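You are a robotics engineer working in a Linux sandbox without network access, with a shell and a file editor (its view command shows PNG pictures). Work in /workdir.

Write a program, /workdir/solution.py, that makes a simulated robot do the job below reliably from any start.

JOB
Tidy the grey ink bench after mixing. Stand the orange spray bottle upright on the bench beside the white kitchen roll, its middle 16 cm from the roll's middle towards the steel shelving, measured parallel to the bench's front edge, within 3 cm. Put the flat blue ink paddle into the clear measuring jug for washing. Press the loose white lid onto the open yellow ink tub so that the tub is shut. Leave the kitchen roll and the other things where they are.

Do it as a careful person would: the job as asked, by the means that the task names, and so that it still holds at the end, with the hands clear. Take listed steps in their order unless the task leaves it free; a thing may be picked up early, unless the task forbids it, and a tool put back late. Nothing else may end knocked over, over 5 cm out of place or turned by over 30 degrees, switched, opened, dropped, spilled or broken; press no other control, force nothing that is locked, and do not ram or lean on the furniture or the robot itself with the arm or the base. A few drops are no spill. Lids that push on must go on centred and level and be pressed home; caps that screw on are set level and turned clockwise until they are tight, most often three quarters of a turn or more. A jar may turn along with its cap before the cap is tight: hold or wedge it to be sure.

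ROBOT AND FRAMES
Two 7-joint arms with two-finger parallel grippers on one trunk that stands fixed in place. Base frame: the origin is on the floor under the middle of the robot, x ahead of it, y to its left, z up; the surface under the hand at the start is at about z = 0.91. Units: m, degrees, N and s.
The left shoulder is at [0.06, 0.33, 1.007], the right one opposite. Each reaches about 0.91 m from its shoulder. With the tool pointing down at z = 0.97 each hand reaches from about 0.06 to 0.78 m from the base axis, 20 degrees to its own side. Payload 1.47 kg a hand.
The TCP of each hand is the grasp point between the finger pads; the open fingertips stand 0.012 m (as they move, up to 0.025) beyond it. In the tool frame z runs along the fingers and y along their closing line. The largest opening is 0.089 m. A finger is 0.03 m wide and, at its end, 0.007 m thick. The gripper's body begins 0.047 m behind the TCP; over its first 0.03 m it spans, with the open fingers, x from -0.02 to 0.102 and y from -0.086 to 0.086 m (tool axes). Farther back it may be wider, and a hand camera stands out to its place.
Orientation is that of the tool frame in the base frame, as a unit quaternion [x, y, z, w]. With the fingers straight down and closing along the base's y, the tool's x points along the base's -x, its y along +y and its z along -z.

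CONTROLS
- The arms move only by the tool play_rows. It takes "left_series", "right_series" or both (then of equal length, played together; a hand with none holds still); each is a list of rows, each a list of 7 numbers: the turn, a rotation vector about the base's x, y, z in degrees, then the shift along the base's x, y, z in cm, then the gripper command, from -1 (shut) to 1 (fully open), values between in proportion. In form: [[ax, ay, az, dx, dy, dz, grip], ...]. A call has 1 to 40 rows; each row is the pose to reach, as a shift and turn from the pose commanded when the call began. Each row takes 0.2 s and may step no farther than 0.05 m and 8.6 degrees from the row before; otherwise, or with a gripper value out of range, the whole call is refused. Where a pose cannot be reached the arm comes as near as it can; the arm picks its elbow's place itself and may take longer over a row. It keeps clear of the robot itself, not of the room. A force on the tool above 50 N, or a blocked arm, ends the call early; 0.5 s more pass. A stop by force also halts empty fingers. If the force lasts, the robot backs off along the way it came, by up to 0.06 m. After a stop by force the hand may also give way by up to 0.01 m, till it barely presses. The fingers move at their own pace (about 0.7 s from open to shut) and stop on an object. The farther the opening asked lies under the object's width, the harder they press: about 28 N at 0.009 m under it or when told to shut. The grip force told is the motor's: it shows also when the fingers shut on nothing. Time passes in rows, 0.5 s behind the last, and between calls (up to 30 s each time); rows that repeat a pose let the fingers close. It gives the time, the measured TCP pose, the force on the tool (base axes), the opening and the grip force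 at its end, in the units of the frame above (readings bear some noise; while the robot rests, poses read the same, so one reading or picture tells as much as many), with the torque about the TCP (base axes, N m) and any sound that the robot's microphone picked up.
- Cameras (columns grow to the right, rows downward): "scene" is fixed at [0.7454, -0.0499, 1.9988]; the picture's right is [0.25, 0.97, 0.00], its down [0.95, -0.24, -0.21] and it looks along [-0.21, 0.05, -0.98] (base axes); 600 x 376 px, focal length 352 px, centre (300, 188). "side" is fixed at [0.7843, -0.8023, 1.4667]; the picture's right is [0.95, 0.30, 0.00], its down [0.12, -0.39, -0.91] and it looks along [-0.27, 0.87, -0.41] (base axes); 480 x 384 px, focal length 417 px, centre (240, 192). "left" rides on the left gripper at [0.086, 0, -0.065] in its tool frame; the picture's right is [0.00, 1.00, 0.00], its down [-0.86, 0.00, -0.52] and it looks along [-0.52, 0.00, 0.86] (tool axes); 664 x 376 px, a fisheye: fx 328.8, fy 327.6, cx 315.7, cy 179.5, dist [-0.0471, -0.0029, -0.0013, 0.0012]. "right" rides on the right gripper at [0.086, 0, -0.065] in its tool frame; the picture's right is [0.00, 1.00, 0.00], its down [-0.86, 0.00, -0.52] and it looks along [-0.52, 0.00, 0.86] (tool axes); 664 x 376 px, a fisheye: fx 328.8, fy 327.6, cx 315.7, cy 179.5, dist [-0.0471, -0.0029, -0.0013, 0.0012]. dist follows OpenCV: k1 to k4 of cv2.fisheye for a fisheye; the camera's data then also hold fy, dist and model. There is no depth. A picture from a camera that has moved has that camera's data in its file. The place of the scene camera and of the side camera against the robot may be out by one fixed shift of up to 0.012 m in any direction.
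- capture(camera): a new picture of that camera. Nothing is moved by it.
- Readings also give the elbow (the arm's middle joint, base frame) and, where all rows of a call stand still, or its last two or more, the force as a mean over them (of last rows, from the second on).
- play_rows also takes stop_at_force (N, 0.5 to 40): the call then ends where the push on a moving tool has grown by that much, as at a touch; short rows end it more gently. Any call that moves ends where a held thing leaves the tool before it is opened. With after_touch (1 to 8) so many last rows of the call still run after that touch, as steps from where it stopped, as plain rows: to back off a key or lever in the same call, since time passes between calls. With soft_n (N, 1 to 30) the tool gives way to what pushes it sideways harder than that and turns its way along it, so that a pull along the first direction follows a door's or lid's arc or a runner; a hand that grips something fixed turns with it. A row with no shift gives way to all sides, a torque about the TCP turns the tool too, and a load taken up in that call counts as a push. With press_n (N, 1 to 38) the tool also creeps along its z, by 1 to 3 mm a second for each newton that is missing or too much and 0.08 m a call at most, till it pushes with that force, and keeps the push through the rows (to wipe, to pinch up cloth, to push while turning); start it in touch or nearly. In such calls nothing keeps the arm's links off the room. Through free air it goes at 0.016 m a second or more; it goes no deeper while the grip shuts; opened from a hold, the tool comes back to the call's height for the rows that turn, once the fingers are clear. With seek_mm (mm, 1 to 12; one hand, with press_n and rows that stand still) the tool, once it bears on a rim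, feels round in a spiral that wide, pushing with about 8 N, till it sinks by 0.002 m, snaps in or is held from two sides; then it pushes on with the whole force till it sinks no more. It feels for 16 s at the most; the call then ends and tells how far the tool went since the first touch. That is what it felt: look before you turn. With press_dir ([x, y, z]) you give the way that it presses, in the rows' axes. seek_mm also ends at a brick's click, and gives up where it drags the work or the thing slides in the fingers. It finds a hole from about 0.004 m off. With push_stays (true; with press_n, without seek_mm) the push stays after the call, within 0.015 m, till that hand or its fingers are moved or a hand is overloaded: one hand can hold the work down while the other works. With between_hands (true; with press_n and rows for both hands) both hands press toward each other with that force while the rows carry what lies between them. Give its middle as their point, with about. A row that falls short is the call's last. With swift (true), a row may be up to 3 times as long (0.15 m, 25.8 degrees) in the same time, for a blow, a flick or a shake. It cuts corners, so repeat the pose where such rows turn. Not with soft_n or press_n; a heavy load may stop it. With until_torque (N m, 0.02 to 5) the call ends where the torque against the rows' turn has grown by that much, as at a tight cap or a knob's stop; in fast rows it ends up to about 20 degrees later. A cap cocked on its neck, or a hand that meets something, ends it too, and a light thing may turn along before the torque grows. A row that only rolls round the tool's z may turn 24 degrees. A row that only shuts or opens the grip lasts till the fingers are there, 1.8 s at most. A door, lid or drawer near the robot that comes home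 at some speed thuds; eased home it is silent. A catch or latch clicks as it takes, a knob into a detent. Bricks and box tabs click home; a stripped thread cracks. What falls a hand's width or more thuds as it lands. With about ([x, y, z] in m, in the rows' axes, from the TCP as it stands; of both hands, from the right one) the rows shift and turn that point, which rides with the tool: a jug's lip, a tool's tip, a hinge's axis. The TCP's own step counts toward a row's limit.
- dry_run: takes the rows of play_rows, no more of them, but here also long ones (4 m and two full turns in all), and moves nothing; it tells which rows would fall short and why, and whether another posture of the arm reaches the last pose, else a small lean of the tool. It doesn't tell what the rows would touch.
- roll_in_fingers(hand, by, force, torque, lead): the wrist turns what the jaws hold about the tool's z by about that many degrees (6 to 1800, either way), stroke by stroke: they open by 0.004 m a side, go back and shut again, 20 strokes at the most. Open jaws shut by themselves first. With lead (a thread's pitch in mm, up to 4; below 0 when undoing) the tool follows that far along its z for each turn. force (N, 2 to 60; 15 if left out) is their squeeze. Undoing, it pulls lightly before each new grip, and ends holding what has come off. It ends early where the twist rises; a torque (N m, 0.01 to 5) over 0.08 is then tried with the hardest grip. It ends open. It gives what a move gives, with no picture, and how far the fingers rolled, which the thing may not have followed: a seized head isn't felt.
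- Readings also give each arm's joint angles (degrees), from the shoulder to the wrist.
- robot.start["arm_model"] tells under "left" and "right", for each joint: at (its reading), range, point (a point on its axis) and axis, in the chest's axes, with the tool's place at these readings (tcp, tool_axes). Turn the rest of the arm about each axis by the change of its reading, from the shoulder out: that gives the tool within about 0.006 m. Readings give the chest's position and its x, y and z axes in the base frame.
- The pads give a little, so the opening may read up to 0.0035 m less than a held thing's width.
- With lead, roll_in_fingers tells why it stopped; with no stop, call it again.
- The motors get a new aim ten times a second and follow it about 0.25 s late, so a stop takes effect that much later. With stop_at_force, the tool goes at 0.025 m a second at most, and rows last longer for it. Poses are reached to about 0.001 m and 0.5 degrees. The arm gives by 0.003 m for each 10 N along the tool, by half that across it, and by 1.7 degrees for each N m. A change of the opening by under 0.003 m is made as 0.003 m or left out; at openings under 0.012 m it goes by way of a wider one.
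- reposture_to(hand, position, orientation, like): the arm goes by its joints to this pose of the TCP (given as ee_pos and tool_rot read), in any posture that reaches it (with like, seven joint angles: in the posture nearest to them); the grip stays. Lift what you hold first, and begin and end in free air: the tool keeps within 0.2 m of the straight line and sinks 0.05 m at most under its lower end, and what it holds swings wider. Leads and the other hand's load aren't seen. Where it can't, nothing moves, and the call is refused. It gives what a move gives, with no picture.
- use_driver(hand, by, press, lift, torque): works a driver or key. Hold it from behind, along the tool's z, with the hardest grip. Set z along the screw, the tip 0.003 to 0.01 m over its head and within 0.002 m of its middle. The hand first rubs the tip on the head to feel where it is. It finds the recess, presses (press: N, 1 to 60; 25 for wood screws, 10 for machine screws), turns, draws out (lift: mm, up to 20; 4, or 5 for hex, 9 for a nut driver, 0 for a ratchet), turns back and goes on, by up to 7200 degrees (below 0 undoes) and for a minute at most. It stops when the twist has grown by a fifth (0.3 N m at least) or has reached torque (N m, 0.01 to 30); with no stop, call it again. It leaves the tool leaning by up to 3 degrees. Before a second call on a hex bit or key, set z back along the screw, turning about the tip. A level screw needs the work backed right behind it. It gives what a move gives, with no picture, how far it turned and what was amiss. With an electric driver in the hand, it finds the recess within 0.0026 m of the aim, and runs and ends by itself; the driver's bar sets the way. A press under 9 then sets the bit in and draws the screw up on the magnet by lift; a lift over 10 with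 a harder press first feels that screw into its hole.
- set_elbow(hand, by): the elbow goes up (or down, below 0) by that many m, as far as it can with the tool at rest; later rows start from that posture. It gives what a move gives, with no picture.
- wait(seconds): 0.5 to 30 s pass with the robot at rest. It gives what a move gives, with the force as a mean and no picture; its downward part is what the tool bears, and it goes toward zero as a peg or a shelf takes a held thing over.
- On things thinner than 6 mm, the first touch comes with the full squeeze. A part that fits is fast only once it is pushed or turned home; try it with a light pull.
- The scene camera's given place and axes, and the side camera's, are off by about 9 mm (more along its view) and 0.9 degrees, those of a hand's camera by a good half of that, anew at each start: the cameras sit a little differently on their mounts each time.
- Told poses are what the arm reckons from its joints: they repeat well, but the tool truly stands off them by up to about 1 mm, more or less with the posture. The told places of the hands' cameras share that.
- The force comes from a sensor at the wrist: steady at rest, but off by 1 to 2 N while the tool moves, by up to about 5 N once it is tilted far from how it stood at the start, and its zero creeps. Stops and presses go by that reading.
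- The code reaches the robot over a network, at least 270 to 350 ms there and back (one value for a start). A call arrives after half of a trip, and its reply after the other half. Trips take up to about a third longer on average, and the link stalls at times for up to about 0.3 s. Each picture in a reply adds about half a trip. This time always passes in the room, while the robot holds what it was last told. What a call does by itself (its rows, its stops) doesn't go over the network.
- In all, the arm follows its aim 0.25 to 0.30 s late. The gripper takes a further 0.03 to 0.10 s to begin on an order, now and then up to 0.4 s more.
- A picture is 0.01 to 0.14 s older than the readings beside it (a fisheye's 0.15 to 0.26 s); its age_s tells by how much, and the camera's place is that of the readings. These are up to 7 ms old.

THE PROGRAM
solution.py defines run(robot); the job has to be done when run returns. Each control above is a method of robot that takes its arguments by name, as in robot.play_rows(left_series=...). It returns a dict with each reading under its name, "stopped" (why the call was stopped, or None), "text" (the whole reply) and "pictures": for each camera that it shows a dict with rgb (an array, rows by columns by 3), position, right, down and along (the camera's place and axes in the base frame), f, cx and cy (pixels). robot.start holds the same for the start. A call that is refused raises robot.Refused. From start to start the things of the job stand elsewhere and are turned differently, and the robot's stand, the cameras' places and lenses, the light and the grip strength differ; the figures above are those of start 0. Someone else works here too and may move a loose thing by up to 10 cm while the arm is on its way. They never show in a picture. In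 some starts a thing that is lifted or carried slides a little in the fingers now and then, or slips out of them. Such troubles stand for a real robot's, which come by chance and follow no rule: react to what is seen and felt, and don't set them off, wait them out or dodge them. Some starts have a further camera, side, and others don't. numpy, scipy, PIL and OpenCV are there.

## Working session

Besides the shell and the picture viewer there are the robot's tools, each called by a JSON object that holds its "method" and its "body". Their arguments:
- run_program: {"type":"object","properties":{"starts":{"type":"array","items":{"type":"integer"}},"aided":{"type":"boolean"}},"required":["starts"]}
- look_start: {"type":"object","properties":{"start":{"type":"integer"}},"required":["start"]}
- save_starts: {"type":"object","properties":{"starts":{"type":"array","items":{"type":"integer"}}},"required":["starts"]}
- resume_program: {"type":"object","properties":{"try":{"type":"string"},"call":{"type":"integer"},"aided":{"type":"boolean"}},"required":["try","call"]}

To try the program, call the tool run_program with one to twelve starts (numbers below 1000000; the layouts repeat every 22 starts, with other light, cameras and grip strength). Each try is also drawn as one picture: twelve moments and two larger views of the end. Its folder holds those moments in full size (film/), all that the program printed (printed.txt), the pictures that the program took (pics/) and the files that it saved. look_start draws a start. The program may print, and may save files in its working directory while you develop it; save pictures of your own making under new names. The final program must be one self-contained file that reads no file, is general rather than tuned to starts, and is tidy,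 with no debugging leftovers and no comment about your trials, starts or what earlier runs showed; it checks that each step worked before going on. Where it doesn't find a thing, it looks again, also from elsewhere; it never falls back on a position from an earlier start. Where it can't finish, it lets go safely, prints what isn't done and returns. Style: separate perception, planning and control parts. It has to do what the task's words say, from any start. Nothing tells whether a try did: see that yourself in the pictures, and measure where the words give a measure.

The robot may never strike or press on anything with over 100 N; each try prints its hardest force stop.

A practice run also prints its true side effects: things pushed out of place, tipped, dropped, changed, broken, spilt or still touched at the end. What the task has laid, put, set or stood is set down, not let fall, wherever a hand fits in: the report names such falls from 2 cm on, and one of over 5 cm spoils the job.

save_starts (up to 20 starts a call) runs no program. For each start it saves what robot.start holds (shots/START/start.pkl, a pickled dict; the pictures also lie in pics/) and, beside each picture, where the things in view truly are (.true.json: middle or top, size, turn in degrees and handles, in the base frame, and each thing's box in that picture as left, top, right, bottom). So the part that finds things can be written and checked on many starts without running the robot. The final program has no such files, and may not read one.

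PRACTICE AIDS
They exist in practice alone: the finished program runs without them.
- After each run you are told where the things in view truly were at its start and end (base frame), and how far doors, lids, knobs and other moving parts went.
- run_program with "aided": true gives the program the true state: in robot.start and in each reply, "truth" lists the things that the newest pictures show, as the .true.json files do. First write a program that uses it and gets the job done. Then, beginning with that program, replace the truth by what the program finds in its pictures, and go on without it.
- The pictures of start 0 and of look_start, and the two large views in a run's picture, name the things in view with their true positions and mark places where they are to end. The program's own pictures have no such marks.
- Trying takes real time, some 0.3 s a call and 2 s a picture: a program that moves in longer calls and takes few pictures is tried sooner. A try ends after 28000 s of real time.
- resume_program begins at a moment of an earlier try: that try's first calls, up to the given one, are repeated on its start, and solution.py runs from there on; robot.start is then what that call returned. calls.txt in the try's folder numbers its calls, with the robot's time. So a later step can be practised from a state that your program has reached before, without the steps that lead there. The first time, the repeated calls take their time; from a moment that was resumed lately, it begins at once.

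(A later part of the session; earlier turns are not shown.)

```bash
cd /workdir && cat src/p0_geometry.py && cat dev/tail.py dev/lg.sh dev/t14.py dev/runlib.py
```

```text
"""Tidy the ink bench: stand the spray bottle beside the kitchen roll, put the
paddle into the measuring jug and press the lid onto the ink tub.

The file has five parts: geometry, perception, planning, control and the job.
Lengths are in metres, angles in radians, poses are 4 x 4 matrices in the base
frame, and most functions work on whole arrays of points or poses at once.
"""
import copy
import itertools
from contextlib import suppress
from functools import cached_property
from typing import Callable, NamedTuple

import cv2
import numpy as np
from scipy.ndimage import map_coordinates
from scipy.optimize import least_squares
from scipy.spatial import ConvexHull
from scipy.spatial.transform import Rotation
from scipy.special import expit, ndtr

# =============================================================================
# Geometry: poses, the shapes of the things and the shape of the robot
# =============================================================================

X, Y, Z = np.eye(3)
DEG = np.pi / 180
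HANDS = ("left", "right")
OTHER = {"left": "right", "right": "left"}
SIDE = {"left": 1.0, "right": -1.0}
BENCH = 0.91
OPEN = 0.0887


class Setback(Exception):
    """A step did not go as planned and has to be thought through again."""


def norm(vectors):
    return np.sqrt(np.einsum("...i,...i->...", vectors, vectors))


def unit(vectors):
    vectors = np.asarray(vectors, float)
    return vectors / (norm(vectors)[..., None] + 1e-12)


def rotation(vectors):
    """Rotation matrices from rotation vectors."""
    vectors = np.asarray(vectors, float)
    matrices = Rotation.from_rotvec(vectors.reshape(-1, 3)).as_matrix()
    return matrices.reshape(vectors.shape + (3,))


def rotation_vector(matrices):
    vectors = Rotation.from_matrix(matrices.reshape(-1, 3, 3)).as_rotvec()
    return vectors.reshape(matrices.shape[:-1])


def about(axis, angles):
    return rotation(np.multiply.outer(angles, axis))


def axes_from(z, x):
    """The frame with this z axis whose x axis lies nearest to the given one."""
    z, x = np.broadcast_arrays(unit(z), np.asarray(x, float))
    y = unit(np.cross(z, x))
    return np.stack([np.cross(y, z), y, z], -1)


def pose(position=(0, 0, 0), axes=np.eye(3)):
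    position = np.asarray(position, float)
    count = np.broadcast_shapes(position.shape[:-1], axes.shape[:-2])
    result = np.zeros(count + (4, 4))
    result[..., :3, :3], result[..., :3, 3], result[..., 3, 3] = axes, position, 1
    return result


def place_of(poses):
    return poses[..., :3, 3]


def axes_of(poses):
    return poses[..., :3, :3]


def shifted(poses, by):
    return pose(place_of(poses) + by, axes_of(poses))


def backed(poses, by):
    """Tool poses drawn back along the fingers."""
    return shifted(poses, -by * poses[..., :3, 2])


def inverse(poses):
    return np.linalg.inv(poses)


def transform(poses, points):
    """Points (..., n, 3) given in the frames of poses (..., 4, 4)."""
    return points @ axes_of(poses).swapaxes(-1, -2) + place_of(poses)[..., None, :]


def seen_from(one_pose, points):
    return (points - place_of(one_pose)) @ axes_of(one_pose)


def on_bench(x, y, yaw=0.0):
    return pose(np.stack(np.broadcast_arrays(x, y, BENCH), -1), about(Z, yaw))


def at_height(poses, height):
    return shifted(poses, (BENCH + height - poses[..., 2, 3:]) * Z)


def combine(*sides):
    """Signed distance from the signed distances along perpendicular directions."""
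    sides = np.array(np.broadcast_arrays(*sides))
    return np.sqrt((np.maximum(sides, 0) ** 2).sum(0)) + np.minimum(sides.max(0), 0)


def circle(count):
    angles = np.arange(count) * 2 * np.pi / count
    return np.c_[np.cos(angles), np.sin(angles), np.zeros(count)]


def lathed(*levels):
    """Corners of a round or oval piece, from (height, half width[, half depth]) levels."""
    return np.vstack([circle(32) * (level[1], level[-1], 0) + level[0] * Z for level in levels])


def mirrored(*corners):
    """Corners of a piece that is symmetric about its xz plane."""
    return np.vstack([np.array(corners) * (1, y, 1) for y in (-1, 1)])


def block(xs, half_width, zs):
    return mirrored(*itertools.product(xs, [half_width], zs))


def laid(corners):
    """An upright piece laid down along x."""
    return corners[..., [2, 0, 1]]


class Shape:
    """A union of convex pieces; the plain ones don't have the thing's telling colour."""

    def __init__(self, *coloured, plain=()):
        self.coloured, self.pieces = len(coloured), coloured + plain
        self.planes = [np.unique(ConvexHull(piece).equations.round(6), axis=0)
                       for piece in self.pieces]
        self.corners = np.vstack(self.pieces)
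        self.middle = (self.corners.min(0) + self.corners.max(0)) / 2
        self.radius = norm(self.corners - self.middle).max()

    def middle_at(self, poses):
        return transform(poses, self.middle[None])[..., 0, :]

    def distance(self, points):
        result = norm(points - self.middle) - self.radius
        near = result < 0.08
        result[near] = np.min([(points[near] @ planes[:, :3].T + planes[:, 3]).max(1)
                               for planes in self.planes], 0)
        return result


# Round things and the brush have their origin on the bench, and the jug's x points
# to its handle. The bottle's x runs from its foot to its head and its y towards the
# trigger. The paddle's x runs from its middle to the blade and its y across it.

TUB_RADIUS, TUB_HEIGHT, INK_LEVEL = 0.061, 0.107, 0.068
LID_RADIUS, LID_HEIGHT = 0.065, 0.0095
ROLL_RADIUS, ROLL_HEIGHT = 0.056, 0.23
LID_SEAT = TUB_HEIGHT - 0.005
JUG_RADIUS, JUG_HEIGHT, JUG_FLOOR = 0.058, 0.145, 0.006
PADDLE_HALF, HANDLE_WIDTH, BOTTLE_WIDTH, BOTTLE_DEPTH = 0.125, 0.022, 0.08, 0.052

SHAPES = {
    "bottle": Shape(
        laid(lathed((0.0, 0.0395, 0.025), (0.005, 0.0408, 0.0265), (0.0735, 0.041, 0.0265),
                    (0.085, 0.0385, 0.026), (0.1, 0.032, 0.023), (0.135, 0.0135))),
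        laid(lathed((0.131, 0.0135), (0.166, 0.0135))),
        laid(lathed((0.1635, 0.0165), (0.19, 0.0165))),
        laid(block((0.039, 0.044), 0.007, (0.156, 0.195))),
        laid(block((0.046, 0.0555), 0.007, (0.206, 0.22))),
        plain=(laid(block((-0.042, 0.046), 0.015, (0.19, 0.225))),)),
    "paddle": Shape(
        block((-PADDLE_HALF, 0.04), 0.011, (-0.005, 0.005)),
        mirrored(*[(x, y, z) for x, y in ((0.04, 0.011), (0.06, 0.022), (PADDLE_HALF, 0.022))
                   for z in (-0.002, 0.002)])),
    "brush": Shape(
        mirrored(*[(x, y, z) for z in (0.025, 0.034) for x, y in (
            (-0.081, 0.014), (-0.072, 0.023), (0.039, 0.031), (0.054, 0.027), (0.08, 0.006))]),
        mirrored((-0.074, 0.011, 0.034), (-0.068, 0.012, 0.073), (-0.052, 0.0095, 0.083),
                 (0.033, 0.0095, 0.083), (0.051, 0.012, 0.072), (0.064, 0.011, 0.034)),
        plain=(block((-0.075, 0.06), 0.026, (0.0, 0.025)),)),
    "jug": Shape(
        lathed((0.0, 0.051), (JUG_HEIGHT, JUG_RADIUS + 0.002)),
        block((-0.072, 0.102), 0.014, (0.12, JUG_HEIGHT)),
        block((0.08, 0.102), 0.014, (0.04, JUG_HEIGHT))),
    "tub": Shape(lathed((0.0, 0.055), (TUB_HEIGHT, TUB_RADIUS))),
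    "lid": Shape(lathed((0.0, LID_RADIUS), (LID_HEIGHT, LID_RADIUS))),
    "roll": Shape(lathed((0.0, ROLL_RADIUS), (ROLL_HEIGHT, ROLL_RADIUS))),
}

# The poses in which things come to rest, on a bench whose top is at zero.
FACES = pose(axes=about(X, np.array([0, np.pi])))
LYING = {"bottle": pose(0.032 * Z, about(Y, 5 * DEG)) @ FACES, "paddle": pose(0.0055 * Z) @ FACES,
         "brush": FACES[:1]}
RESTS = {**LYING, "bottle": (*LYING["bottle"], pose(axes=about(Y, -90 * DEG)))}

# Balls (x, y, z, radius) that cover what a hand may carry.
LOAD_BALLS = {
    "bottle": np.array(
        [(x, y, 0, 0.028) for x in (0.02, 0.05, 0.08) for y in (-0.016, 0.016)]
        + [(0.12, 0, 0, 0.026), (0.16, 0, 0, 0.02), (0.165, 0.042, 0, 0.013)]
        + [(0.207, y, 0, 0.021) for y in (-0.026, 0.008, 0.042)]),
    "paddle": np.array(
        [(x, 0, 0, 0.012) for x in np.arange(-0.115, 0.06, 0.03)]
        + [(x, y, 0, 0.012) for x in (0.08, 0.115) for y in (-0.012, 0.012)]),
    "brush": np.array([(x, 0, 0.03, 0.03) for x in (-0.052, -0.02, 0.02, 0.05)]),
    "lid": np.c_[circle(20) * (LID_RADIUS - 0.005) + 0.005 * Z, np.full(20, 0.006)],
}

# Balls (joint, x, y, z, radius) round the right arm's links; the left mirrors them.
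LINK_BALLS = np.array([
    (0, 0, 0, -0.1, 0.06), (0, 0, 0, 0, 0.065),
    (1, 0, 0.09, 0, 0.06), (1, 0, 0.09, 0.08, 0.06), (1, 0, 0, 0.12, 0.06),
    (1, 0, 0, 0.2, 0.06), (2, 0, 0, -0.04, 0.06), (2, 0.0525, 0, 0, 0.065),
    (3, 0, -0.07, 0, 0.06), (3, -0.04, -0.07, 0.07, 0.06), (3, -0.0775, 0, 0.1, 0.055),
    (3, -0.0775, 0, 0.16, 0.055), (4, 0, -0.025, -0.135, 0.05), (4, 0, -0.055, -0.07, 0.045),
    (4, 0, -0.05, 0, 0.05), (5, 0, 0.005, 0, 0.055), (5, -0.076, 0, -0.012, 0.05),
    (5, -0.076, 0, 0.045, 0.05)])
FINGER_BALLS = 12
CAMERA_IN_TOOL = pose((0.086, 0, -0.065), axes_from((-0.52, 0, 0.86), Y))


def fingertip_reach(opening):
    """How far the fingertips stand beyond the TCP."""
    return np.interp(opening, (0, 0.022, 0.045, 0.067, OPEN),
                     (0.0246, 0.0256, 0.024, 0.020, 0.0125))


def hand_balls(opening):
    """Balls round the gripper in the tool frame, those of the fingers first."""
    tip, half = fingertip_reach(opening), opening / 2
    balls = [(x * (0.015 - radius), y * (half + radius), tip - back, radius)
             for back, radius in ((0.004, 0.004), (0.02, 0.008), (0.04, 0.01))
             for x in (-1, 1) for y in (-1, 1)]
    for y in (-1, 1):
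        balls += [(0, y * (half + 0.018), tip - 0.056, 0.017),               # knuckles
                  (0, y * (0.047 + 0.62 * half), tip - 0.078, 0.016),
                  (-0.012, y * 0.014, -0.057, 0.011), (0.012, y * 0.014, -0.057, 0.011),
                  (0, y * 0.028, -0.075, 0.027), (0, y * 0.024, -0.11, 0.033),  # body
                  (0, y * 0.018, -0.15, 0.042),
                  (-0.049, y * 0.009, -0.092, 0.012), (-0.049, y * 0.009, -0.114, 0.012)]
    balls += [(0.09, 0, -0.078, 0.026), (0.064, 0, -0.115, 0.026)]           # camera
    return np.array(balls)


class Arm:
    """Kinematics of one arm, for many postures at once."""

    def __init__(self, hand, start):
        model = start["arm_model"][hand]
        chest = pose(start["chest position"], np.array(start["chest axes"]).T)
        points = transform(chest, np.array(model["point"] + [model["tcp"]]))
        axes = unit(model["axis"]) @ axes_of(chest).T
        tool = axes_of(chest) @ np.array(model["tool_axes"]).T
        for i, reading in enumerate(model["at"]):
            undo = rotation(-axes[i] * reading * DEG)
            points[i + 1:] = (points[i + 1:] - points[i]) @ undo.T + points[i]
            axes[i + 1:] = axes[i + 1:] @ undo.T
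            tool = undo @ tool
        self.shoulder, self.links, self.axes = points[0], np.diff(points, axis=0), axes
        self.tool = axes_from(tool[:, 2], tool[:, 0])
        self.cross = np.cross(np.eye(3), axes[:, None])
        self.limits = np.array(model["range"]).T * DEG
        self.link_balls = LINK_BALLS * (1, 1, -SIDE[hand], 1, 1)

    def frames(self, joints):
        """Places (n, 8, 3) and axes (n, 8, 3, 3) of the seven joints and the tool."""
        sin, cos = np.sin(joints)[..., None, None], np.cos(joints)[..., None, None]
        turns = np.eye(3) + sin * self.cross + (1 - cos) * (self.cross @ self.cross)
        places, axes = [np.tile(self.shoulder, (len(joints), 1))], [turns[:, 0]]
        for i in range(7):
            places.append(places[-1] + axes[-1] @ self.links[i])
            axes.append(axes[-1] @ (turns[:, i + 1] if i < 6 else self.tool))
        return np.stack(places, 1), np.stack(axes, 1)

    def follow(self, joints, paths):
        """Joints (n, k, 7) with which the controller would track tool paths
        (n, k, 4, 4), moving them as little as it can, and by how much it misses."""
        joints = np.broadcast_to(joints, (len(paths), 7))
        postures, misses = [], []
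        for targets in paths.swapaxes(0, 1):
            for _ in range(3):
                places, axes = self.frames(joints)
                turn = np.cross(axes[:, 7], axes_of(targets), axis=1).sum(2) / 2
                error = np.hstack([place_of(targets) - places[:, 7], 0.25 * turn])
                spin = np.einsum("nijk,ik->nij", axes[:, :7], self.axes)
                sweep = np.cross(spin, places[:, 7:] - places[:, :7])
                jacobian = np.concatenate([sweep, 0.25 * spin], 2)
                gram = jacobian.swapaxes(1, 2) @ jacobian + 2e-5 * np.eye(6)
                step = (jacobian @ np.linalg.solve(gram, error[..., None]))[..., 0]
                joints = joints + step / np.maximum(1, norm(step) / 0.5)[:, None]
            postures.append(joints)
            misses.append(norm(error))
        return np.stack(postures, 1), np.stack(misses, 1)

    def balls(self, joints, opening):
        """Centres (n, m, 3) and radii (m) of the balls round the hand, then the arm."""
        places, axes = self.frames(joints)
        hand = hand_balls(opening)
        balls = np.vstack([hand, self.link_balls[:, 1:]])
        link = np.r_[np.full(len(hand), 7), self.link_balls[:, 0]].astype(int)
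        offsets = np.einsum("nmij,mj->nmi", axes[:, link], balls[:, :3])
        return places[:, link] + offsets, balls[:, 3]


def raised(lids):
    """Whether lids are up at the tub's rim rather than down on the bench."""
    return bool(np.all(lids[..., 2, 3] > BENCH + TUB_HEIGHT / 2))


class Scene:
    """What is known of the bench and of the things on it."""

    def __init__(self):
        self.things, self.carried = {}, None
        self.front = self.wall = self.end = None
        self.brush_home = None    # where the brush stood before anything was dropped

    def resting(self):
        return [name for name in self.things if name != self.carried]

    def distance(self, points, skip=()):
        """How far points are from the furniture and the things, the bench top apart."""
        x, y, z = np.moveaxis(points, -1, 0)
        if self.front is None:
            return np.minimum(combine(0.2 - x, z - BENCH - ROLL_HEIGHT - 0.03), 0.82 - x)
        shelving = combine(self.front + 0.15 - x, y - self.end)
        sundries = combine(self.front - x, y - self.end - 0.27, z - BENCH - 0.095)
        result = np.minimum(self.wall - x, np.minimum(shelving, sundries))
        for name, where in self.things.items():
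            if name not in skip:
                result = np.minimum(result, SHAPES[name].distance(seen_from(where, points)))
        return result

    def note_drop(self):
        """What was carried has fallen: it may lie anywhere, and may have struck the brush."""
        del self.things[self.carried]
        if self.brush_home is None:
            self.brush_home = self.things.get("brush")

    def covered(self):
        """Whether the lid lies on the tub."""
        return {"tub", "lid"} <= set(self.resting()) and raised(self.things["lid"])

    def infer_tub(self):
        """A lid that lies up at the rim hides the tub, and tells where that is."""
        if "lid" in self.resting() and raised(self.things["lid"]):
            self.things["tub"] = at_height(self.things["lid"], 0.0)

    def inset(self, points):
        """How far inside the bench's outline points lie, seen from above."""
        x, y = points[..., 0], points[..., 1]
        return np.minimum(np.minimum(x - self.front, self.wall - x), y - self.end)


# ---- dev only ----
import time, pickle, traceback
np.set_printoptions(precision=4, suppress=True, linewidth=200)
_N={'small spray bottle':'bottle','blue ink paddle':'paddle','measuring jug':'jug','yellow ink tub':'tub','yellow ink tub lid':'lid','kitchen roll':'roll','scrubbing brush':'brush'}
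_T={}; _L=open('log.txt','w'); _V=[]; _S={'n':0,'d':None,'depth':0}
def _log(*a):
    print('%3d %6.1f'%(_S['n'],_S['d'].reply['time_s'] if _S['d'] else 0),' '*_S['depth'],*a,file=_L,flush=True)
class _Spy:
    def __init__(s,r): s._r=r; s.start=r.start; s.Refused=r.Refused; s._note(r.start)
    def _note(s,rep):
        for t in rep.get('truth',[]) or []:
            if t['name'] in _N:
                n=_N[t['name']]; c=np.array(t['centre'])
                if n=='jug': a=t['yaw']*DEG; c=c-0.015*np.array([np.cos(a),np.sin(a),0])
                _T[n]=(c,t['yaw'],t['tilt'],_S['n'])
    def __getattr__(s,k):
        f=getattr(s._r,k)
        def g(**kw):
            rep=f(**kw); _S['n']+=1; s._note(rep)
            ex={q:str(v)[:150] for q,v in rep.items() if q=='heard' or 'reach' in q or (q=='stopped' and v)}
            if ex: _log('   !',k,ex)
            return rep
        return g
def _err(n,W):
    if n not in _T: return ''
    c=transform(W,SHAPES[n].middle[None])[0]
    if n=='jug': c=place_of(W)+0.072*Z
    return 'err%s(age%d)'%(np.round((c-_T[n][0])*1e3,1).tolist(),_S['n']-_T[n][3])
def _pd(p): return '(%.3f %.3f %.3f) yaw%.0f el%.0f'%(*place_of(p),np.arctan2(p[1,0],p[0,0])/DEG,np.arcsin(np.clip(p[2,0],-1,1))/DEG)
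def _gd(g): return '(%.3f %.3f %.3f) tilt%.1f cam%+d'%(*place_of(g),np.arcsin(g[0,2])/DEG,np.sign(g[0,0]))
def _wrap(cls,name,after=None,before=None):
    f=getattr(cls,name)
    def g(self,*a,**k):
        if before: _log(name,before(self,*a)); _S['depth']+=1
        t=time.process_time()
        try: r=f(self,*a,**k)
        except Setback as e:
            if before or after: _log(name,'SETBACK',e)
            raise
        finally:
            if before: _S['depth']-=1
        if after:
            o=after(self,r,*a)
            if o: _log(name,'->',o,'[%.1fs]'%(time.process_time()-t))
        return r
    setattr(cls,name,g)
_view=Eyes.view
def _v(self,camera,picture):
    v=_view(self,camera,picture); v.n=_S['n']
    _V.append(dict(n=_S['n'],camera=camera,picture={k:x for k,x in picture.items() if k!='rgb'},reply={k:x for k,x in self.driver.reply.items() if k not in('pictures','truth','arm_model','text')},truth=dict(_T),things=dict(self.scene.things)))
    return v
Eyes.view=_v
_q=lambda d,h:np.round(d.joints(h)/DEG).astype(int).tolist()
_cert=[]
for _f in('fit_rings','fit_outline'):
    def _mk(f):
        def g(*a,**k):
            r=f(*a,**k); _cert.append(None if r[1] is None else round(float(r[1]),2)); return r
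        return g
    globals()[_f]=_mk(globals()[_f])
_chk=Eyes.check; _C={}
def _c(self,views,name,known):
    r=_chk(self,views,name,known); _C[name[:3]]=None if r[1] is None else round(float(r[1]),2); return r
Eyes.check=_c
def _rev(s,r,v,n):
    o='%s %s'%(r,dict(_C)); _C.clear(); return o.replace("'",'')
_wrap(Eyes,'find',lambda s,r,v,names:' '.join('%s %s'%(n,_err(n,s.scene.things[n]) if n in s.scene.things else 'MISSING') for n in names))
_wrap(Eyes,'review',_rev)
_wrap(Eyes,'measure',lambda s,r,v,n:'%s %s %s %s %s'%(n,r,_cert[-1],_pd(s.scene.things[n]),_err(n,s.scene.things[n])))
_wrap(Eyes,'grasp_seen',lambda s,r,v,h,n,g:'%s %s was %s cert %s %s w%.4f'%(n,_gd(r),_gd(g),_cert[-1],_err(n,s.driver.pose(h)@inverse(r)),s.driver.opening(h))+' true tilt %s'%(_T.get(n,[0]*3)[2],))
_wrap(Transfers,'plan',lambda s,r,n:'%s c%.1f %s'%(r.hand,r.cost,_gd(r.grasp)))
_wrap(Lidding,'clamp',lambda s,r:_pd(r.lid)+' '+_pd(r.tub))
_wrap(Driver,'grip',lambda s,r,h,o:'%s %.4f'%(h,s.opening(h)) if o==0 else None)
_wrap(Driver,'touch',lambda s,r,h,e,*a:'%s dz %.1f F%s %s'%(r,(s.pose(h)-e)[2,3]*1e3,s.force(h),_q(s,h)))
_wrap(Driver,'press',lambda s,r,h,*a:'%s %s F%s'%(r,place_of(s.pose(h)),s.force(h)))
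_wrap(Driver,'carry',lambda s,r,*a:None if _S.get('seat') else '%s r%.4f sq%.1f dz%.1f Fz %.1f %.1f'%(_pd(s.clamped()[0]),s.clamped()[1],s.squeeze(),(s.pose('left')-s.pose('right'))[2,3]*1e3,s.force('left')[2],s.force('right')[2]))
_wrap(Worker,'relocate',before=lambda s,n:n)
_wrap(Worker,'tour',before=lambda s:'')
_wrap(Carrier,'pick',before=lambda s,n:n)
_wrap(Carrier,'place',before=lambda s,*a:'')
_wrap(Carrier,'lower',before=lambda s,g:_pd(g))
for _m in('slide','press','bring','deliver'): _wrap(Closer,_m,before=lambda s,*a:'')
_seat=Closer.hook
def _s2(self,tub,way):
    _S['seat']=1; n=_S['n']
    try: r=_seat(self,tub,way)
    finally: _S['seat']=0
    _log('hook',r,way,'calls',_S['n']-n,'borne %.1f'%(self.driver.borne()-self.hanging),_pd(self.things['lid'])); return r
Closer.hook=_s2
_mv=Driver.move
def _m2(self,paths,*a,**k):
    pred={h:self.arms[h].follow(self.joints(h),p.reshape(1,-1,4,4))[0][0,-1] for h,p in paths.items() if p.ndim==3 and len(p)>10}
    try: _mv(self,paths,*a,**k)
    finally:
        for h,q in pred.items():
            dq=np.abs(q-self.joints(h)).max()/DEG
            if dq>8: _log('   joints off by %.0f'%dq,h,_q(self,h),np.round(q/DEG).astype(int).tolist())
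Driver.move=_m2
def _att(action,*a):
    try: action(*a)
    except Setback as e: print('Setback: %s.'%e)
    except Exception: print('BUG',traceback.format_exc()); _log('BUG',traceback.format_exc())
Job.attempt=staticmethod(_att)
def run(robot):
    job=Job(_Spy(robot)); _S['d']=job.worker.driver
    try: job.run()
    except Exception: traceback.print_exc(); _log(traceback.format_exc())
    finally:
        sc=job.worker.scene
        pickle.dump(dict(views=_V,mounts=job.worker.eyes.mounts,room=(sc.front,sc.wall,sc.end),start={k:v for k,v in robot.start.items() if k!='pictures'}),open('dev.pkl','wb'))
        _log('END',{n:_pd(p) for n,p in sc.things.items() if n in('bottle','paddle','lid','roll')},'cpu %.0f'%time.process_time())
#!/bin/sh
# compact log: lg.sh run [from to]
awk -v a=${2:-0} -v b=${3:-9999} '$1>=a && $1<=b' /workdir/runs/$1/log.txt | grep -v -e 'moved=\[\], missing=\[\], unseen=\[\]' -e 'changed by as much' -e ' relocate [a-z]*$' -e ' place $' | sed -E 's/^ *([0-9]+) +[0-9.]+ /\1/; s/\(age[0-9]*\)//g; s/\[[0-9.]+s\]//; s/ -> / /; s/; the commanded pose.*//; s/0\.([0-9]{3})/.\1/g; s/true tilt/tt/; s/grasp_seen/seen/; s/measure/m/; s/, /,/g' | cut -c1-${W:-170}
from far2 import *
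from plan import gdesc
import re
cases=[]
for name in sys.argv[1:]:
    r=Run(name)
    for l in open(r.f+'/log.txt'):
        m=re.match(r' *(\d+) +\S+ +grasp_seen -> (\w+) .* was \((.*?)\) tilt(\S+) cam(\S+) .*true tilt (\d+)',l)
        if not m or m[2]!='bottle': continue
        n=int(m[1]); vs=[v for v in r.V if n-4<v['n']<=n and v['reply']['left_ee_pos']==r.at(n)[0]['reply']['left_ee_pos']] or r.at(n)
        if len(vs)<2: vs=[v for v in r.V if n-3<v['n']<=n]
        r.load(n); hand=min(HANDS,key=lambda h:norm(place_of(r.d.pose(h))-SHAPES['bottle'].middle_at(r.sc.things['bottle'])))
        views=[r.view(v) for v in vs]; tool=r.d.pose(hand); W0=vs[0]['things']['bottle']; g=inverse(W0)@tool
        t=time.time(); g1=r.eyes.grasp_seen(views,hand,'bottle',g); t=time.time()-t
        tilt=lambda W:np.arccos(W[2,0])/DEG
        o='%s %d true %s prior %.0f seen %.0f [%.1fs] %s|'%(name,n,m[6],tilt(W0),tilt(tool@inverse(g1)),t,[v.camera[:2] for v in views])
        for sw in(-24,-12,0,12,24):
            f,c=fit_outline(views,'bottle',tool@pose(axes=about(Y,sw*DEG))@inverse(g),((0.008, 0.002, 0.008), (0.03, 0.15, 0.03)),tool)
            o+=' %.0f:%.2f'%(tilt(f),c or 0)
        print(o.replace("'",''))
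from data import *
class Run:
    def __init__(s,name):
        s.f='/workdir/runs/'+name; s.D=pickle.load(open(s.f+'/dev.pkl','rb')); s.V=s.D['views']
        files=[p for p in sorted(glob.glob(s.f+'/pics/*.png'),key=lambda p:int(os.path.basename(p).split('_')[0])) if not os.path.basename(p).startswith('000')]
        k=0
        for v in s.V:
            if v['n']==0: v['file']=s.f+'/pics/000_%s.png'%v['camera']
            else: v['file']=files[k]; k+=1; assert v['camera'] in v['file']
        r=R(); r.start=dict(s.D['start'],pictures={v['camera']:None for v in s.V}); s.d=Driver(r); s.sc=Scene(); s.sc.front,s.sc.wall,s.sc.end=s.D['room']
    def at(s,*ns): return [v for v in s.V if v['n'] in ns]
    def view(s,v):
        s.d.reply=v['reply']; p=dict(v['picture'],rgb=cv2.imread(v['file'])[...,::-1])
        w=View(v['camera'],p,allballs(s.d),s.D['mounts'].get(v['camera'],np.eye(4)),v['things'].get('jug')); w.rec=v; w.n=v['n']; return w
    def views(s,*ns): return [s.view(v) for v in s.at(*ns)]
    def load(s,n):
        v=[v for v in s.V if v['n']<=n][-1]; s.d.reply=v['reply']; s.sc.things=dict(v['things'])
        s.pl=Planner(s.d,s.sc); s.eyes=Eyes(s.d,s.sc); s.eyes.mounts=s.D['mounts']; return v
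def draw(v,name,W,col=(0,255,0),im=None):
    im=v.rgb.copy() if im is None else im
    if name in RINGS: pts=np.vstack([circle(60)*r+h*Z for r,h in RINGS[name]])
    else: pts=rim_points(v,SHAPES[name],W)
    if len(pts):
        for p in v.project(transform(W,pts)): cv2.circle(im,(int(round(p[0])),int(round(p[1]))),1,col,-1)
    return im
if __name__=='__main__':
    ims=[]
    for a in sys.argv[2:]:
        r,ns=a.split(':'); r=Run(r)
        for v in r.at(*map(int,ns.split(','))):
            im=cv2.imread(v['file'])[...,::-1].copy(); cv2.putText(im,'%d %s'%(v['n'],v['camera']),(5,15),0,0.5,(255,255,0),1); ims.append(im)
    sheet(ims,int(sys.argv[1]))
```

```bash
cd /workdir && cat src/p1a_views.py && cat src/p1b_find.py
```

```text
# =============================================================================
# Perception: cameras, their calibration, and finding the bench and the things
# =============================================================================

SEARCH_AREA = ((0.18, 1.06), (-0.72, 0.80))


def grid(area, cell, z):
    xs, ys = (np.arange(low, high, cell) for low, high in area)
    return np.stack(np.broadcast_arrays(xs[:, None], ys[None, :], z), -1)


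def around(place, reach):
    return tuple((place[i] - reach, place[i] + reach) for i in range(2))


def sample(image, pixels):
    """Image values at pixel positions of any array shape; zero outside the image."""
    flat = pixels.reshape(-1, 2).astype(np.float32)
    sheet = np.resize(flat, (len(flat) // 512 + 1, 512, 2))
    values = cv2.remap(image, sheet, None, cv2.INTER_LINEAR)
    return values.reshape((-1,) + image.shape[2:])[:len(flat)].reshape(
        pixels.shape[:-1] + image.shape[2:])


def sample_finely(image, pixels):
    """Like sample, for few pixels of a plain image, and smooth enough to fit with."""
    return map_coordinates(image, pixels.T[::-1], output=float, order=1, mode="nearest")


def vertex(before, peak, after):
    """Where a parabola through three equally spaced values peaks, in steps."""
    return 0.5 * (before - after) / min(before - 2 * peak + after, -1e-9)


class View:
    """One picture, with its camera's model and a mask of where the robot is in the way."""

    def __init__(self, camera, picture, robot_balls, mount=np.eye(4), jug=None):
        self.camera, self.rgb = camera, np.ascontiguousarray(picture["rgb"][..., :3])
        self.told = pose(picture["position"], axes_from(picture["along"], picture["right"]))
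        self.pose = self.told @ mount
        self.focal = np.array([picture["f"], picture.get("fy", picture["f"])])
        self.centre = np.array([picture["cx"], picture["cy"]])
        self.fisheye = picture["dist"] if picture.get("model") == "fisheye" else None
        self.clear = self.mask(*robot_balls)
        self.jug, self.outlines = jug, {}

    def project(self, points):
        local = seen_from(self.pose, points)
        if self.fisheye is None:
            return local[..., :2] / np.maximum(local[..., 2:], 1e-3) * self.focal + self.centre
        off_axis = norm(local[..., :2]) + 1e-9
        angle = np.minimum(np.arctan2(off_axis, local[..., 2]), 1.5)
        bent = angle * np.polyval([*self.fisheye[::-1], 1.0], angle * angle)
        return local[..., :2] * (bent / off_axis)[..., None] * self.focal + self.centre

    def pixel_size(self, points):
        return norm(points - place_of(self.pose)) / self.focal[0]

    def mask(self, centres, radii):
        clear = np.zeros(self.rgb.shape[:2], np.float32)
        clear[2:-2, 2:-2] = 1
        if self.fisheye is not None:
            pixels = np.moveaxis(np.indices(clear.shape)[::-1], 0, -1)
            clear[norm((pixels - self.centre) / self.focal) > 0.97] = 0
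        for centre, radius in zip(centres, radii + (0.005 if self.camera in HANDS else 0.015)):
            line_of_sight = centre - place_of(self.pose)
            if line_of_sight @ self.pose[:3, 2] > radius:
                disc = pose(centre, axes_from(line_of_sight, self.pose[:3, 0]))
                corners = self.project(transform(disc, circle(16) * radius))
                cv2.fillPoly(clear, [np.int32(corners.clip(-5000, 5000))], 0)
        return clear

    def without(self, shape, where):
        """The same view, with a thing and what lies behind it masked out."""
        view = copy.copy(self)
        view.clear = self.clear.copy()
        for piece in shape.pieces:
            corners = np.int32(self.project(transform(where, piece)).clip(-5000, 5000))
            cv2.fillConvexPoly(view.clear, cv2.convexHull(corners), 0)
            cv2.polylines(view.clear, [cv2.convexHull(corners)], True, 0, 7)
        return view

    def sees(self, points):
        """Which points show in their true colour: the jug's wall washes it out."""
        seen = sample(self.clear, self.project(points)) > 0.99
        if self.jug is not None:
            low, eye = seen_from(self.jug, points), seen_from(self.jug, place_of(self.pose))
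            share = np.clip((JUG_HEIGHT - low[:, 2:]) / (eye[2] - low[:, 2:]), 0, 1)
            radii = norm(np.linspace(low, low + share * (eye - low), 16)[..., :2])
            seen &= (radii.min(0) > JUG_RADIUS) | (radii.max(0) < JUG_RADIUS - 0.002)
        return seen

    @cached_property
    def colours(self):
        """The picture, smoothed a little and balanced so that the bench is grey."""
        image = cv2.GaussianBlur(self.rgb.astype(np.float32), (0, 0), 0.6) + 4
        pixels = image[::4, ::4][self.clear[::4, ::4] > 0]
        dull = pixels[(np.ptp(pixels, axis=1) < 0.3 * pixels.max(1)) & (pixels.max(1) < 245)]
        if len(dull) > 100:
            image /= np.median(dull / dull.mean(1, keepdims=True), axis=0)
        return image

    @cached_property
    def edges(self):
        """Edge strength (0 to 1) times the cosine and sine of twice the gradient's angle."""
        level = cv2.GaussianBlur(np.log(self.colours + 20), (0, 0), 0.7)
        dx, dy = (cv2.Sobel(level, cv2.CV_32F, i, 1 - i, scale=1 / 8) for i in (1, 0))
        tensor = np.dstack([(dx * dx - dy * dy).sum(2), (2 * dx * dy).sum(2)])
        strength = norm(tensor)
        noise = np.median(strength[self.clear > 0]) if self.clear.any() else 1.0
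        return tensor / (strength + 3 * noise + 1e-9)[..., None]

    def outline(self, colour):
        """Signed distance in pixels to the border of the patches of a colour."""
        if colour not in self.outlines:
            patches = COLOURS[colour](*np.moveaxis(self.colours, -1, 0)).astype(np.uint8)
            borders, _ = cv2.findContours(patches, cv2.RETR_EXTERNAL, cv2.CHAIN_APPROX_SIMPLE)
            cv2.drawContours(patches, borders, -1, 1, cv2.FILLED)
            outside, inside = (cv2.distanceTransform(image, cv2.DIST_L2, 5).clip(0, 200)
                               for image in (1 - patches, patches))
            self.outlines[colour] = np.where(patches, 0.5 - inside, outside - 0.5)
        return self.outlines[colour]


COLOURS = {
    "orange": lambda r, g, b: (r - b > 0.5 * r) & (g < 0.72 * r) & (g - b > 0.13 * r) & (r > 50),
    "yellow": lambda r, g, b: (r - b > 0.55 * r) & (g > 0.68 * r) & (r > 70),
    "blue": lambda r, g, b: (b - r > 0.26 * b) & (b - g > 0.15 * b) & (b > 35),
}


# ----- Calibration: the paint flecks on the bench must coincide in all views -----

def fleck_map(view, cell):
    """The bench's texture as seen from above, where it is usable, and its corners."""
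    points = grid(SEARCH_AREA, cell, BENCH)
    pixels = view.project(points)
    texture = np.log(cv2.GaussianBlur(sample(view.colours, pixels), (0, 0), 0.7) + 10)
    texture -= cv2.GaussianBlur(texture, (0, 0), 0.01 / cell)
    offsets = points - place_of(view.pose)
    sharp = view.pixel_size(points) * norm(offsets) / -offsets[..., 2] < 0.006
    usable = np.uint8(sharp & (sample(view.clear, pixels) > 0.99))
    usable = cv2.erode(usable, np.ones((int(0.04 / cell),) * 2), borderValue=0)
    corners = cv2.goodFeaturesToTrack(norm(texture), 140, 0.02, 0.021 / cell, mask=usable,
                                      blockSize=int(0.011 / cell))
    return texture, usable, [] if corners is None else corners[:, 0, ::-1].astype(int)


def match_flecks(views, cell, reach):
    """Pairs of view numbers, and the two places on the bench where they see one fleck."""
    maps = [fleck_map(view, cell) for view in views]
    half, pairs, spots = int(0.017 / cell), [], []
    for a, b in itertools.combinations(range(len(views)), 2):
        (texture, _, corners), (other, usable, _) = maps[a], maps[b]
        for i, j in corners:
            wide = half + reach
            if not usable[i, j] or min(i, j, *np.subtract(usable.shape, (i + 1, j + 1))) < wide:
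                continue
            fit = cv2.matchTemplate(other[i - wide:i + wide + 1, j - wide:j + wide + 1],
                                    texture[i - half:i + half + 1, j - half:j + half + 1],
                                    cv2.TM_CCOEFF_NORMED)
            m, n = np.unravel_index(fit.argmax(), fit.shape)
            if fit[m, n] > 0.8 and 0 < min(m, n) and max(m, n) < 2 * reach:
                pairs.append((a, b))
                spots.append([(i, j), (i + m - reach + vertex(*fit[m - 1:m + 2, n]),
                                       j + n - reach + vertex(*fit[m, n - 1:n + 2]))])
    spots = np.reshape(spots, (-1, 2, 2)) * cell + np.array(SEARCH_AREA)[:, 0]
    return np.reshape(pairs, (-1, 2)).astype(int), np.insert(spots, 2, BENCH, axis=2)


def calibrate(views):
    """How each camera really sits on its mount. The views are corrected in place."""
    cameras = sorted({view.camera for view in views})
    which = [cameras.index(view.camera) for view in views]
    told = np.array([view.told for view in views])
    spread = np.array([[0.004] * 3 + [0.007] * 3 if camera in HANDS
                       else [0.012] * 3 + [0.014] * 3 for camera in cameras])

    def mounts(values):
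        values = values.reshape(-1, 6) * spread
        return pose(values[:, :3], rotation(values[:, 3:]))

    def mismatch(values, pairs, rays, noise):
        poses = (told @ mounts(values)[which])[pairs]
        rays = np.einsum("nkij,nkj->nki", axes_of(poses), rays)
        hits = place_of(poses) + rays * (BENCH - poses[..., 2, 3:]) / rays[..., 2:]
        return np.r_[((hits[:, 0] - hits[:, 1])[:, :2] / noise[:, None]).ravel(), values]

    values = np.zeros(spread.size)
    for cell, reach, scales in ((0.003, 14, (10, 3, 1.5)), (0.0015, 4, (1.5, 0.7))):
        pairs, spots = match_flecks(views, cell, reach)
        poses = np.array([view.pose for view in views])[pairs]
        offsets = spots - place_of(poses)
        rays = np.einsum("nkji,nkj->nki", axes_of(poses), offsets)
        noise = 0.0004 + 0.0009 * norm(norm(offsets) ** 2 / offsets[..., 2])
        for scale in scales:
            values = least_squares(mismatch, values, loss="cauchy", f_scale=scale, max_nfev=15,
                                   args=(pairs, rays, noise)).x
        for view, mount in zip(views, mounts(values)[which]):
            view.pose = view.told @ mount
    return dict(zip(cameras, mounts(values)))


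# ----- Round things and the bench, found by edges that agree between the views -----

RINGS = {  # radius and height of each circular edge
    "tub": ((0.0605, 0.108),),
    "lid": ((0.0635, 0.009),),
    "roll": ((0.0555, 0.229), (0.0205, 0.229)),
    "jug": ((0.0595, 0.146), (0.051, 0.045), (0.0515, 0.01)),
}
JUG_HANDLE = mirrored((0.064, 0.01, 0.1345), (0.095, 0.01, 0.1345),   # ends of its edges
                      (0.094, 0.0105, 0.06), (0.094, 0.0105, 0.125),
                      (0.0965, 0.0, 0.125), (0.0965, 0.009, 0.125)).reshape(-1, 2, 3)


def as_complex(pairs):
    return pairs[..., 0] + 1j * pairs[..., 1]


def edge_map(views, points):
    """The views' edges laid onto a level grid of points, as complex numbers with
    twice the gradient's angle, and how many views see each point."""
    total, seen = 0, 0
    for view in views:
        pixels = view.project(points)
        edges, clear = as_complex(sample(view.edges, pixels)), sample(view.clear, pixels)
        along_x, along_y = np.gradient(as_complex(pixels), axis=(0, 1))
        gradient = np.sqrt(edges).conj()
        laid = ((along_x * gradient).real + 1j * (along_y * gradient).real) ** 2
        total = total + laid * (clear * np.abs(edges) / (np.abs(laid) + 1e-9))
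        seen = seen + clear
    return total, seen


def edge_support(views, points, tangents):
    """Mean agreement (-1 to 1) of the views' edges with curves through points (..., n, 3),
    and how well these show: a view in which a pixel spans a millimetre counts as one."""
    total, seen = 0, 0
    for view in views:
        pixels = view.project(points)
        heading = as_complex(view.project(points + 0.001 * tangents) - pixels) ** 2
        agreement = -(as_complex(sample(view.edges, pixels)) * heading.conj()).real
        weight = sample(view.clear, pixels) * np.minimum(0.001 / view.pixel_size(points), 1.5)
        total = total + (weight * agreement / (np.abs(heading) + 1e-9)).mean(-1)
        seen = seen + weight.mean(-1)
    return total / (seen + 0.15), seen


def ring_map(views, rings, area, cell=0.003):
    """How well rings agree with the views, for each place on the bench in an area."""
    score = 0
    for radius, height in rings:
        edges, seen = edge_map(views, grid(area, cell, BENCH + height))
        steps = np.arange(-int(radius / cell) - 2, int(radius / cell) + 3) * cell
        offsets = steps[:, None] + 1j * steps
        band = np.maximum(1 - np.abs(np.abs(offsets) - radius) / cell, 0)
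        kernel = np.exp(2j * np.angle(offsets)) * band / band.sum()
        support, seen, across = (
            cv2.filter2D(np.float32(image), -1, weights, borderType=cv2.BORDER_CONSTANT)
            for image, weights in ((edges.real, kernel.real), (seen, np.abs(kernel)),
                                   (edges.imag, kernel.imag)))
        score = score + (support + across) / np.sqrt((seen + 0.5) * len(views))
    return score / len(rings)


def fit_rings(views, rings, guess, reach=0.006):
    """The pose near a guess at which rings agree best with the views, and how well they
    do; that is None where the views hardly show the place."""
    spokes = circle(60)
    points = np.vstack([spokes * radius + height * Z for radius, height in rings])
    tangents = np.tile(np.cross(Z, spokes), (len(rings), 1))
    steps = grid(((-4, 5), (-4, 5)), 1, 0.0).reshape(-1, 3)
    place = place_of(guess)
    for step in (reach / 4, reach / 12, 0.00015):
        support, seen = edge_support(views, (place + step * steps)[:, None] + points, tangents)
        place = place + step * steps[support.argmax()]
    if seen.mean() < 0.27:
        return guess, None
    return pose(place, axes_of(guess)), support.max()


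def find_round(views, name, scene, area, level=0.0):
    """The pose of a round thing at a level over the bench, and how well it is seen."""
    places = grid(area, 0.003, BENCH)
    area = tuple((low - 0.075, high + 0.075) for low, high in area)
    score = ring_map(views, np.add(RINGS[name], (0, level)), area)
    score = score[25:25 + places.shape[0], 25:25 + places.shape[1]]
    if name == "tub" or level:
        ink = colour_votes(views, "yellow", places + INK_LEVEL * Z)
        score *= ink < 0.15 if level else ink > 0.3
    room = scene.distance(places + 0.005 * Z, skip=(name, "paddle", "tub" if level else name))
    score *= (room > 0.03) & (scene.inset(places) > 0.02)
    best = places.reshape(-1, 3)[score.argmax()]
    found, support = fit_rings(views, RINGS[name], pose(best + level * Z))
    return (turn_jug(views, found) if name == "jug" else found), support or 0.0


def turn_jug(views, jug):
    """The jug's pose, turned so that its handle matches the views."""
    starts, ends = JUG_HANDLE.swapaxes(0, 1)
    points = np.linspace(starts, ends, 10).reshape(-1, 3)
    tangents = np.tile(unit(ends - starts), (10, 1))
    poses = pose(place_of(jug), about(Z, np.arange(0, 360, 1.5) * DEG))
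    support, _ = edge_support(views, transform(poses, points),
                              tangents @ axes_of(poses).swapaxes(1, 2))
    return poses[support.argmax()]


def find_bench(views):
    """The bench's front edge and wall (x) and its end at the shelving (y)."""
    points = grid(SEARCH_AREA, 0.003, BENCH)
    edges, seen = edge_map(views, points)
    across = edges.real / (seen + 2)
    xs, ys = points[:, 0, 0], points[0, :, 1]
    along_y = across[:, np.abs(ys) < 0.45].mean(1)
    front, wall = (xs[np.argmax(along_y * side)] for side in (xs < 0.5, xs > 0.75))
    along_x = -across[(xs > front) & (xs < wall)].mean(0)
    return front, wall, ys[np.argmax(along_x * (ys < -0.4))]


# ----- Coloured things, found by their outlines -----

COLOUR_OF = {"bottle": "orange", "paddle": "blue", "brush": "blue"}


def colour_votes(views, colour, points):
    """The share of the views that show a colour where points lie."""
    votes, seen = 0, 0.5
    for view in views:
        pixels = view.project(points)
        clear = sample(view.clear, pixels)
        depth = -sample(view.outline(colour), pixels) * view.pixel_size(points)
        votes, seen = votes + clear * np.clip(0.5 + depth / 0.006, 0, 1), seen + clear
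    return votes / seen


def rim_points(view, shape, where):
    """Points of a shape, in its own frame, that form its coloured outline in a view."""
    eye, loops, rims = seen_from(where, place_of(view.pose)), [], []
    for piece in shape.pieces:
        rays = (piece - eye) @ axes_from(piece.mean(0) - eye, (1, 2, 3))
        if rays[:, 2].min() < 0.002:
            return np.zeros((0, 3))
        hull = ConvexHull(rays[:, :2] / rays[:, 2:]).vertices
        loops.append(piece[np.r_[hull, hull[0]]])
    cones = [unit(np.cross(loop[1:] - eye, loop[:-1] - eye)) for loop in loops]
    for loop, own in zip(loops[:shape.coloured], cones):
        run = np.r_[0, norm(np.diff(loop, axis=0)).cumsum()]
        rim = np.array([np.interp(np.arange(0, run[-1], 0.004), run, part) for part in loop.T]).T
        for cone in cones:
            if cone is not own:
                rim = rim[(unit(rim - eye) @ cone.T).max(1) > 0.002]
        rims.append(rim)
    rim = np.vstack(rims)
    return rim[view.sees(transform(where, rim))]


def fit_outline(views, name, guess, freedom=(0.03, 0.5), frame=None, witnesses=1):
    """The pose near a guess whose outline matches the views best, and the share of
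    that outline which the views confirm; it is None where fewer of them than the
    witnesses wanted show the place. Freedom is how far the guess may be off in place
    and in angle, for all axes or for each axis of a frame."""
    shape = SHAPES[name]
    frame = pose(shape.middle_at(guess)) if frame is None else frame
    spread = np.concatenate([np.broadcast_to(part, 3) for part in freedom])
    local = inverse(frame) @ guess

    def varied(values):
        return frame @ pose(values[:3], rotation(values[3:])) @ local

    def misses(where, rims):
        return np.concatenate([
            sample_finely(view.outline(COLOUR_OF[name]), view.project(transform(where, rim)))
            * view.pixel_size(place_of(where)) for view, rim in zip(views, rims)])

    def residuals(values, rims, noise):
        return np.r_[misses(varied(values * spread), rims) / noise, values]

    where, values = guess, np.zeros(6)
    for scale in (0.008, 0.003, 0.001):
        rims = [rim_points(view, shape, where) for view in views]
        sizes = np.repeat([view.pixel_size(place_of(where)) for view in views],
                          [len(rim) for rim in rims])
        if sum(len(rim) >= 30 for rim in rims) < witnesses:
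            return guess, None
        values = least_squares(residuals, values, loss="arctan", f_scale=0.5, max_nfev=15,
                               args=(rims, 3 * np.hypot(scale, sizes))).x
        where = varied(values * spread)
    confirmed = np.abs(misses(where, rims)) < 0.0012 + np.maximum(sizes, 0.001)
    return where, np.average(confirmed, weights=1 / sizes)


def settled(name, where):
    """The pose at rest on the bench that is close to a given one, if there is any."""
    shape = SHAPES[name]
    for rest in RESTS[name]:
        turn = axes_of(where) @ axes_of(rest).T
        result = on_bench(0, 0, np.arctan2(turn[1, 0] - turn[0, 1], turn[0, 0] + turn[1, 1])) @ rest
        offset = shape.middle_at(where) - shape.middle_at(result)
        if name == "brush" or (turn[2, 2] > np.cos(25 * DEG) and abs(offset[2]) < 0.01):
            return shifted(result, offset * (1, 1, 0))
    return None


def fit_resting(views, name, guess, shift, turn):
    """Like fit_outline; a thing that seems to lie flat on the bench is kept so."""
    flat = settled(name, guess)
    if flat is None:
        return fit_outline(views, name, guess, (shift, turn))
    return fit_outline(views, name, flat, ((shift, shift, 0), (0, 0, turn)))


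def nudged(poses, shape, shifts, turns):
    """Poses shifted along a thing's own axes and turned about its middle."""
    return poses @ pose(shape.middle + shifts, rotation(turns)) @ pose(-shape.middle)


def filling(views, name, random):
    """A function that tells how well a thing at some poses fills patches of its colour."""
    shape, colour = SHAPES[name], COLOUR_OF[name]
    points = random.uniform(shape.corners.min(0) - 0.02, shape.corners.max(0) + 0.02, (6000, 3))
    depth = Shape(*shape.pieces[:shape.coloured]).distance(points)
    near = (np.abs(depth - 0.014) < 0.006) & (np.abs(points[:, 2] - shape.middle[2]) < 0.008)
    inside, beside = points[depth < 0][:40], points[near][:40]
    return lambda poses: (colour_votes(views, colour, transform(poses, inside)).mean(-1)
                          - 0.7 * colour_votes(views, colour, transform(poses, beside)).mean(-1))


def rough_poses(views, name, cells, random):
    """A few distinct poses at which a thing fills cells of its colour, the best first."""
    shape, merit = SHAPES[name], filling(views, name, random)
    first, second = cells[random.integers(len(cells), size=(2, 40000))]
    keep = np.argsort(np.abs(norm(second - first) / shape.radius - 0.9) > 0.6, kind="stable")[:1500]
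    length = unit((second - first)[keep] * (1, 1, name != "brush") + 1e-6 * X)
    width = np.cross(Z, length) + random.normal(size=length.shape) * np.abs(length[:, 2:])
    poses = pose((first + second)[keep] / 2, laid(axes_from(length, width))) @ pose(-shape.middle)
    poses = poses[np.argsort(-merit(poses))[:60]]
    for size in (0.014, 0.009, 0.005):
        shifts, turns = random.normal(0, size, (2, 16, len(poses), 3))
        tried = np.concatenate([poses[None], nudged(poses, shape, shifts, 12 * turns)])
        poses = tried[merit(tried).argmax(0), np.arange(len(poses))]
    chosen = []
    for where in poses[np.argsort(-merit(poses))]:
        if all(norm(place_of(where - other)) > 0.025 or where[:3, 0] @ other[:3, 0] < 0.9
               for other in chosen):
            chosen.append(where)
    return chosen[:5]


def find_coloured(views, name, scene, random):
    """The pose of a coloured thing anywhere over the bench, and how well it is seen."""
    cells = np.vstack([grid(SEARCH_AREA, 0.011, BENCH + height).reshape(-1, 3)
                       for height in np.arange(0.006, 0.25, 0.02)])
    cells = cells[scene.inset(cells) > -0.02]
    cells = cells[colour_votes(views, COLOUR_OF[name], cells) > 0.55]
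    if len(cells) < 3:
        return pose(), 0.0
    turns = {"bottle": X, "paddle": Z, "brush": Z}[name] * [[0], [np.pi]]
    guesses = [nudged(where, SHAPES[name], 0, turn)
               for where in rough_poses(views, name, cells, random) for turn in turns]
    fits = [fit_outline(views, name, guess, witnesses=2) for guess in guesses]
    fits = sorted((fit for fit in fits if fit[1]), key=lambda fit: -fit[1])[:3]
    fits = [fit_resting(views, name, where, 0.03, 0.5) for where, _ in fits]
    return max([(pose(), 0.0), *fits], key=lambda fit: fit[1] or 0.0)
```

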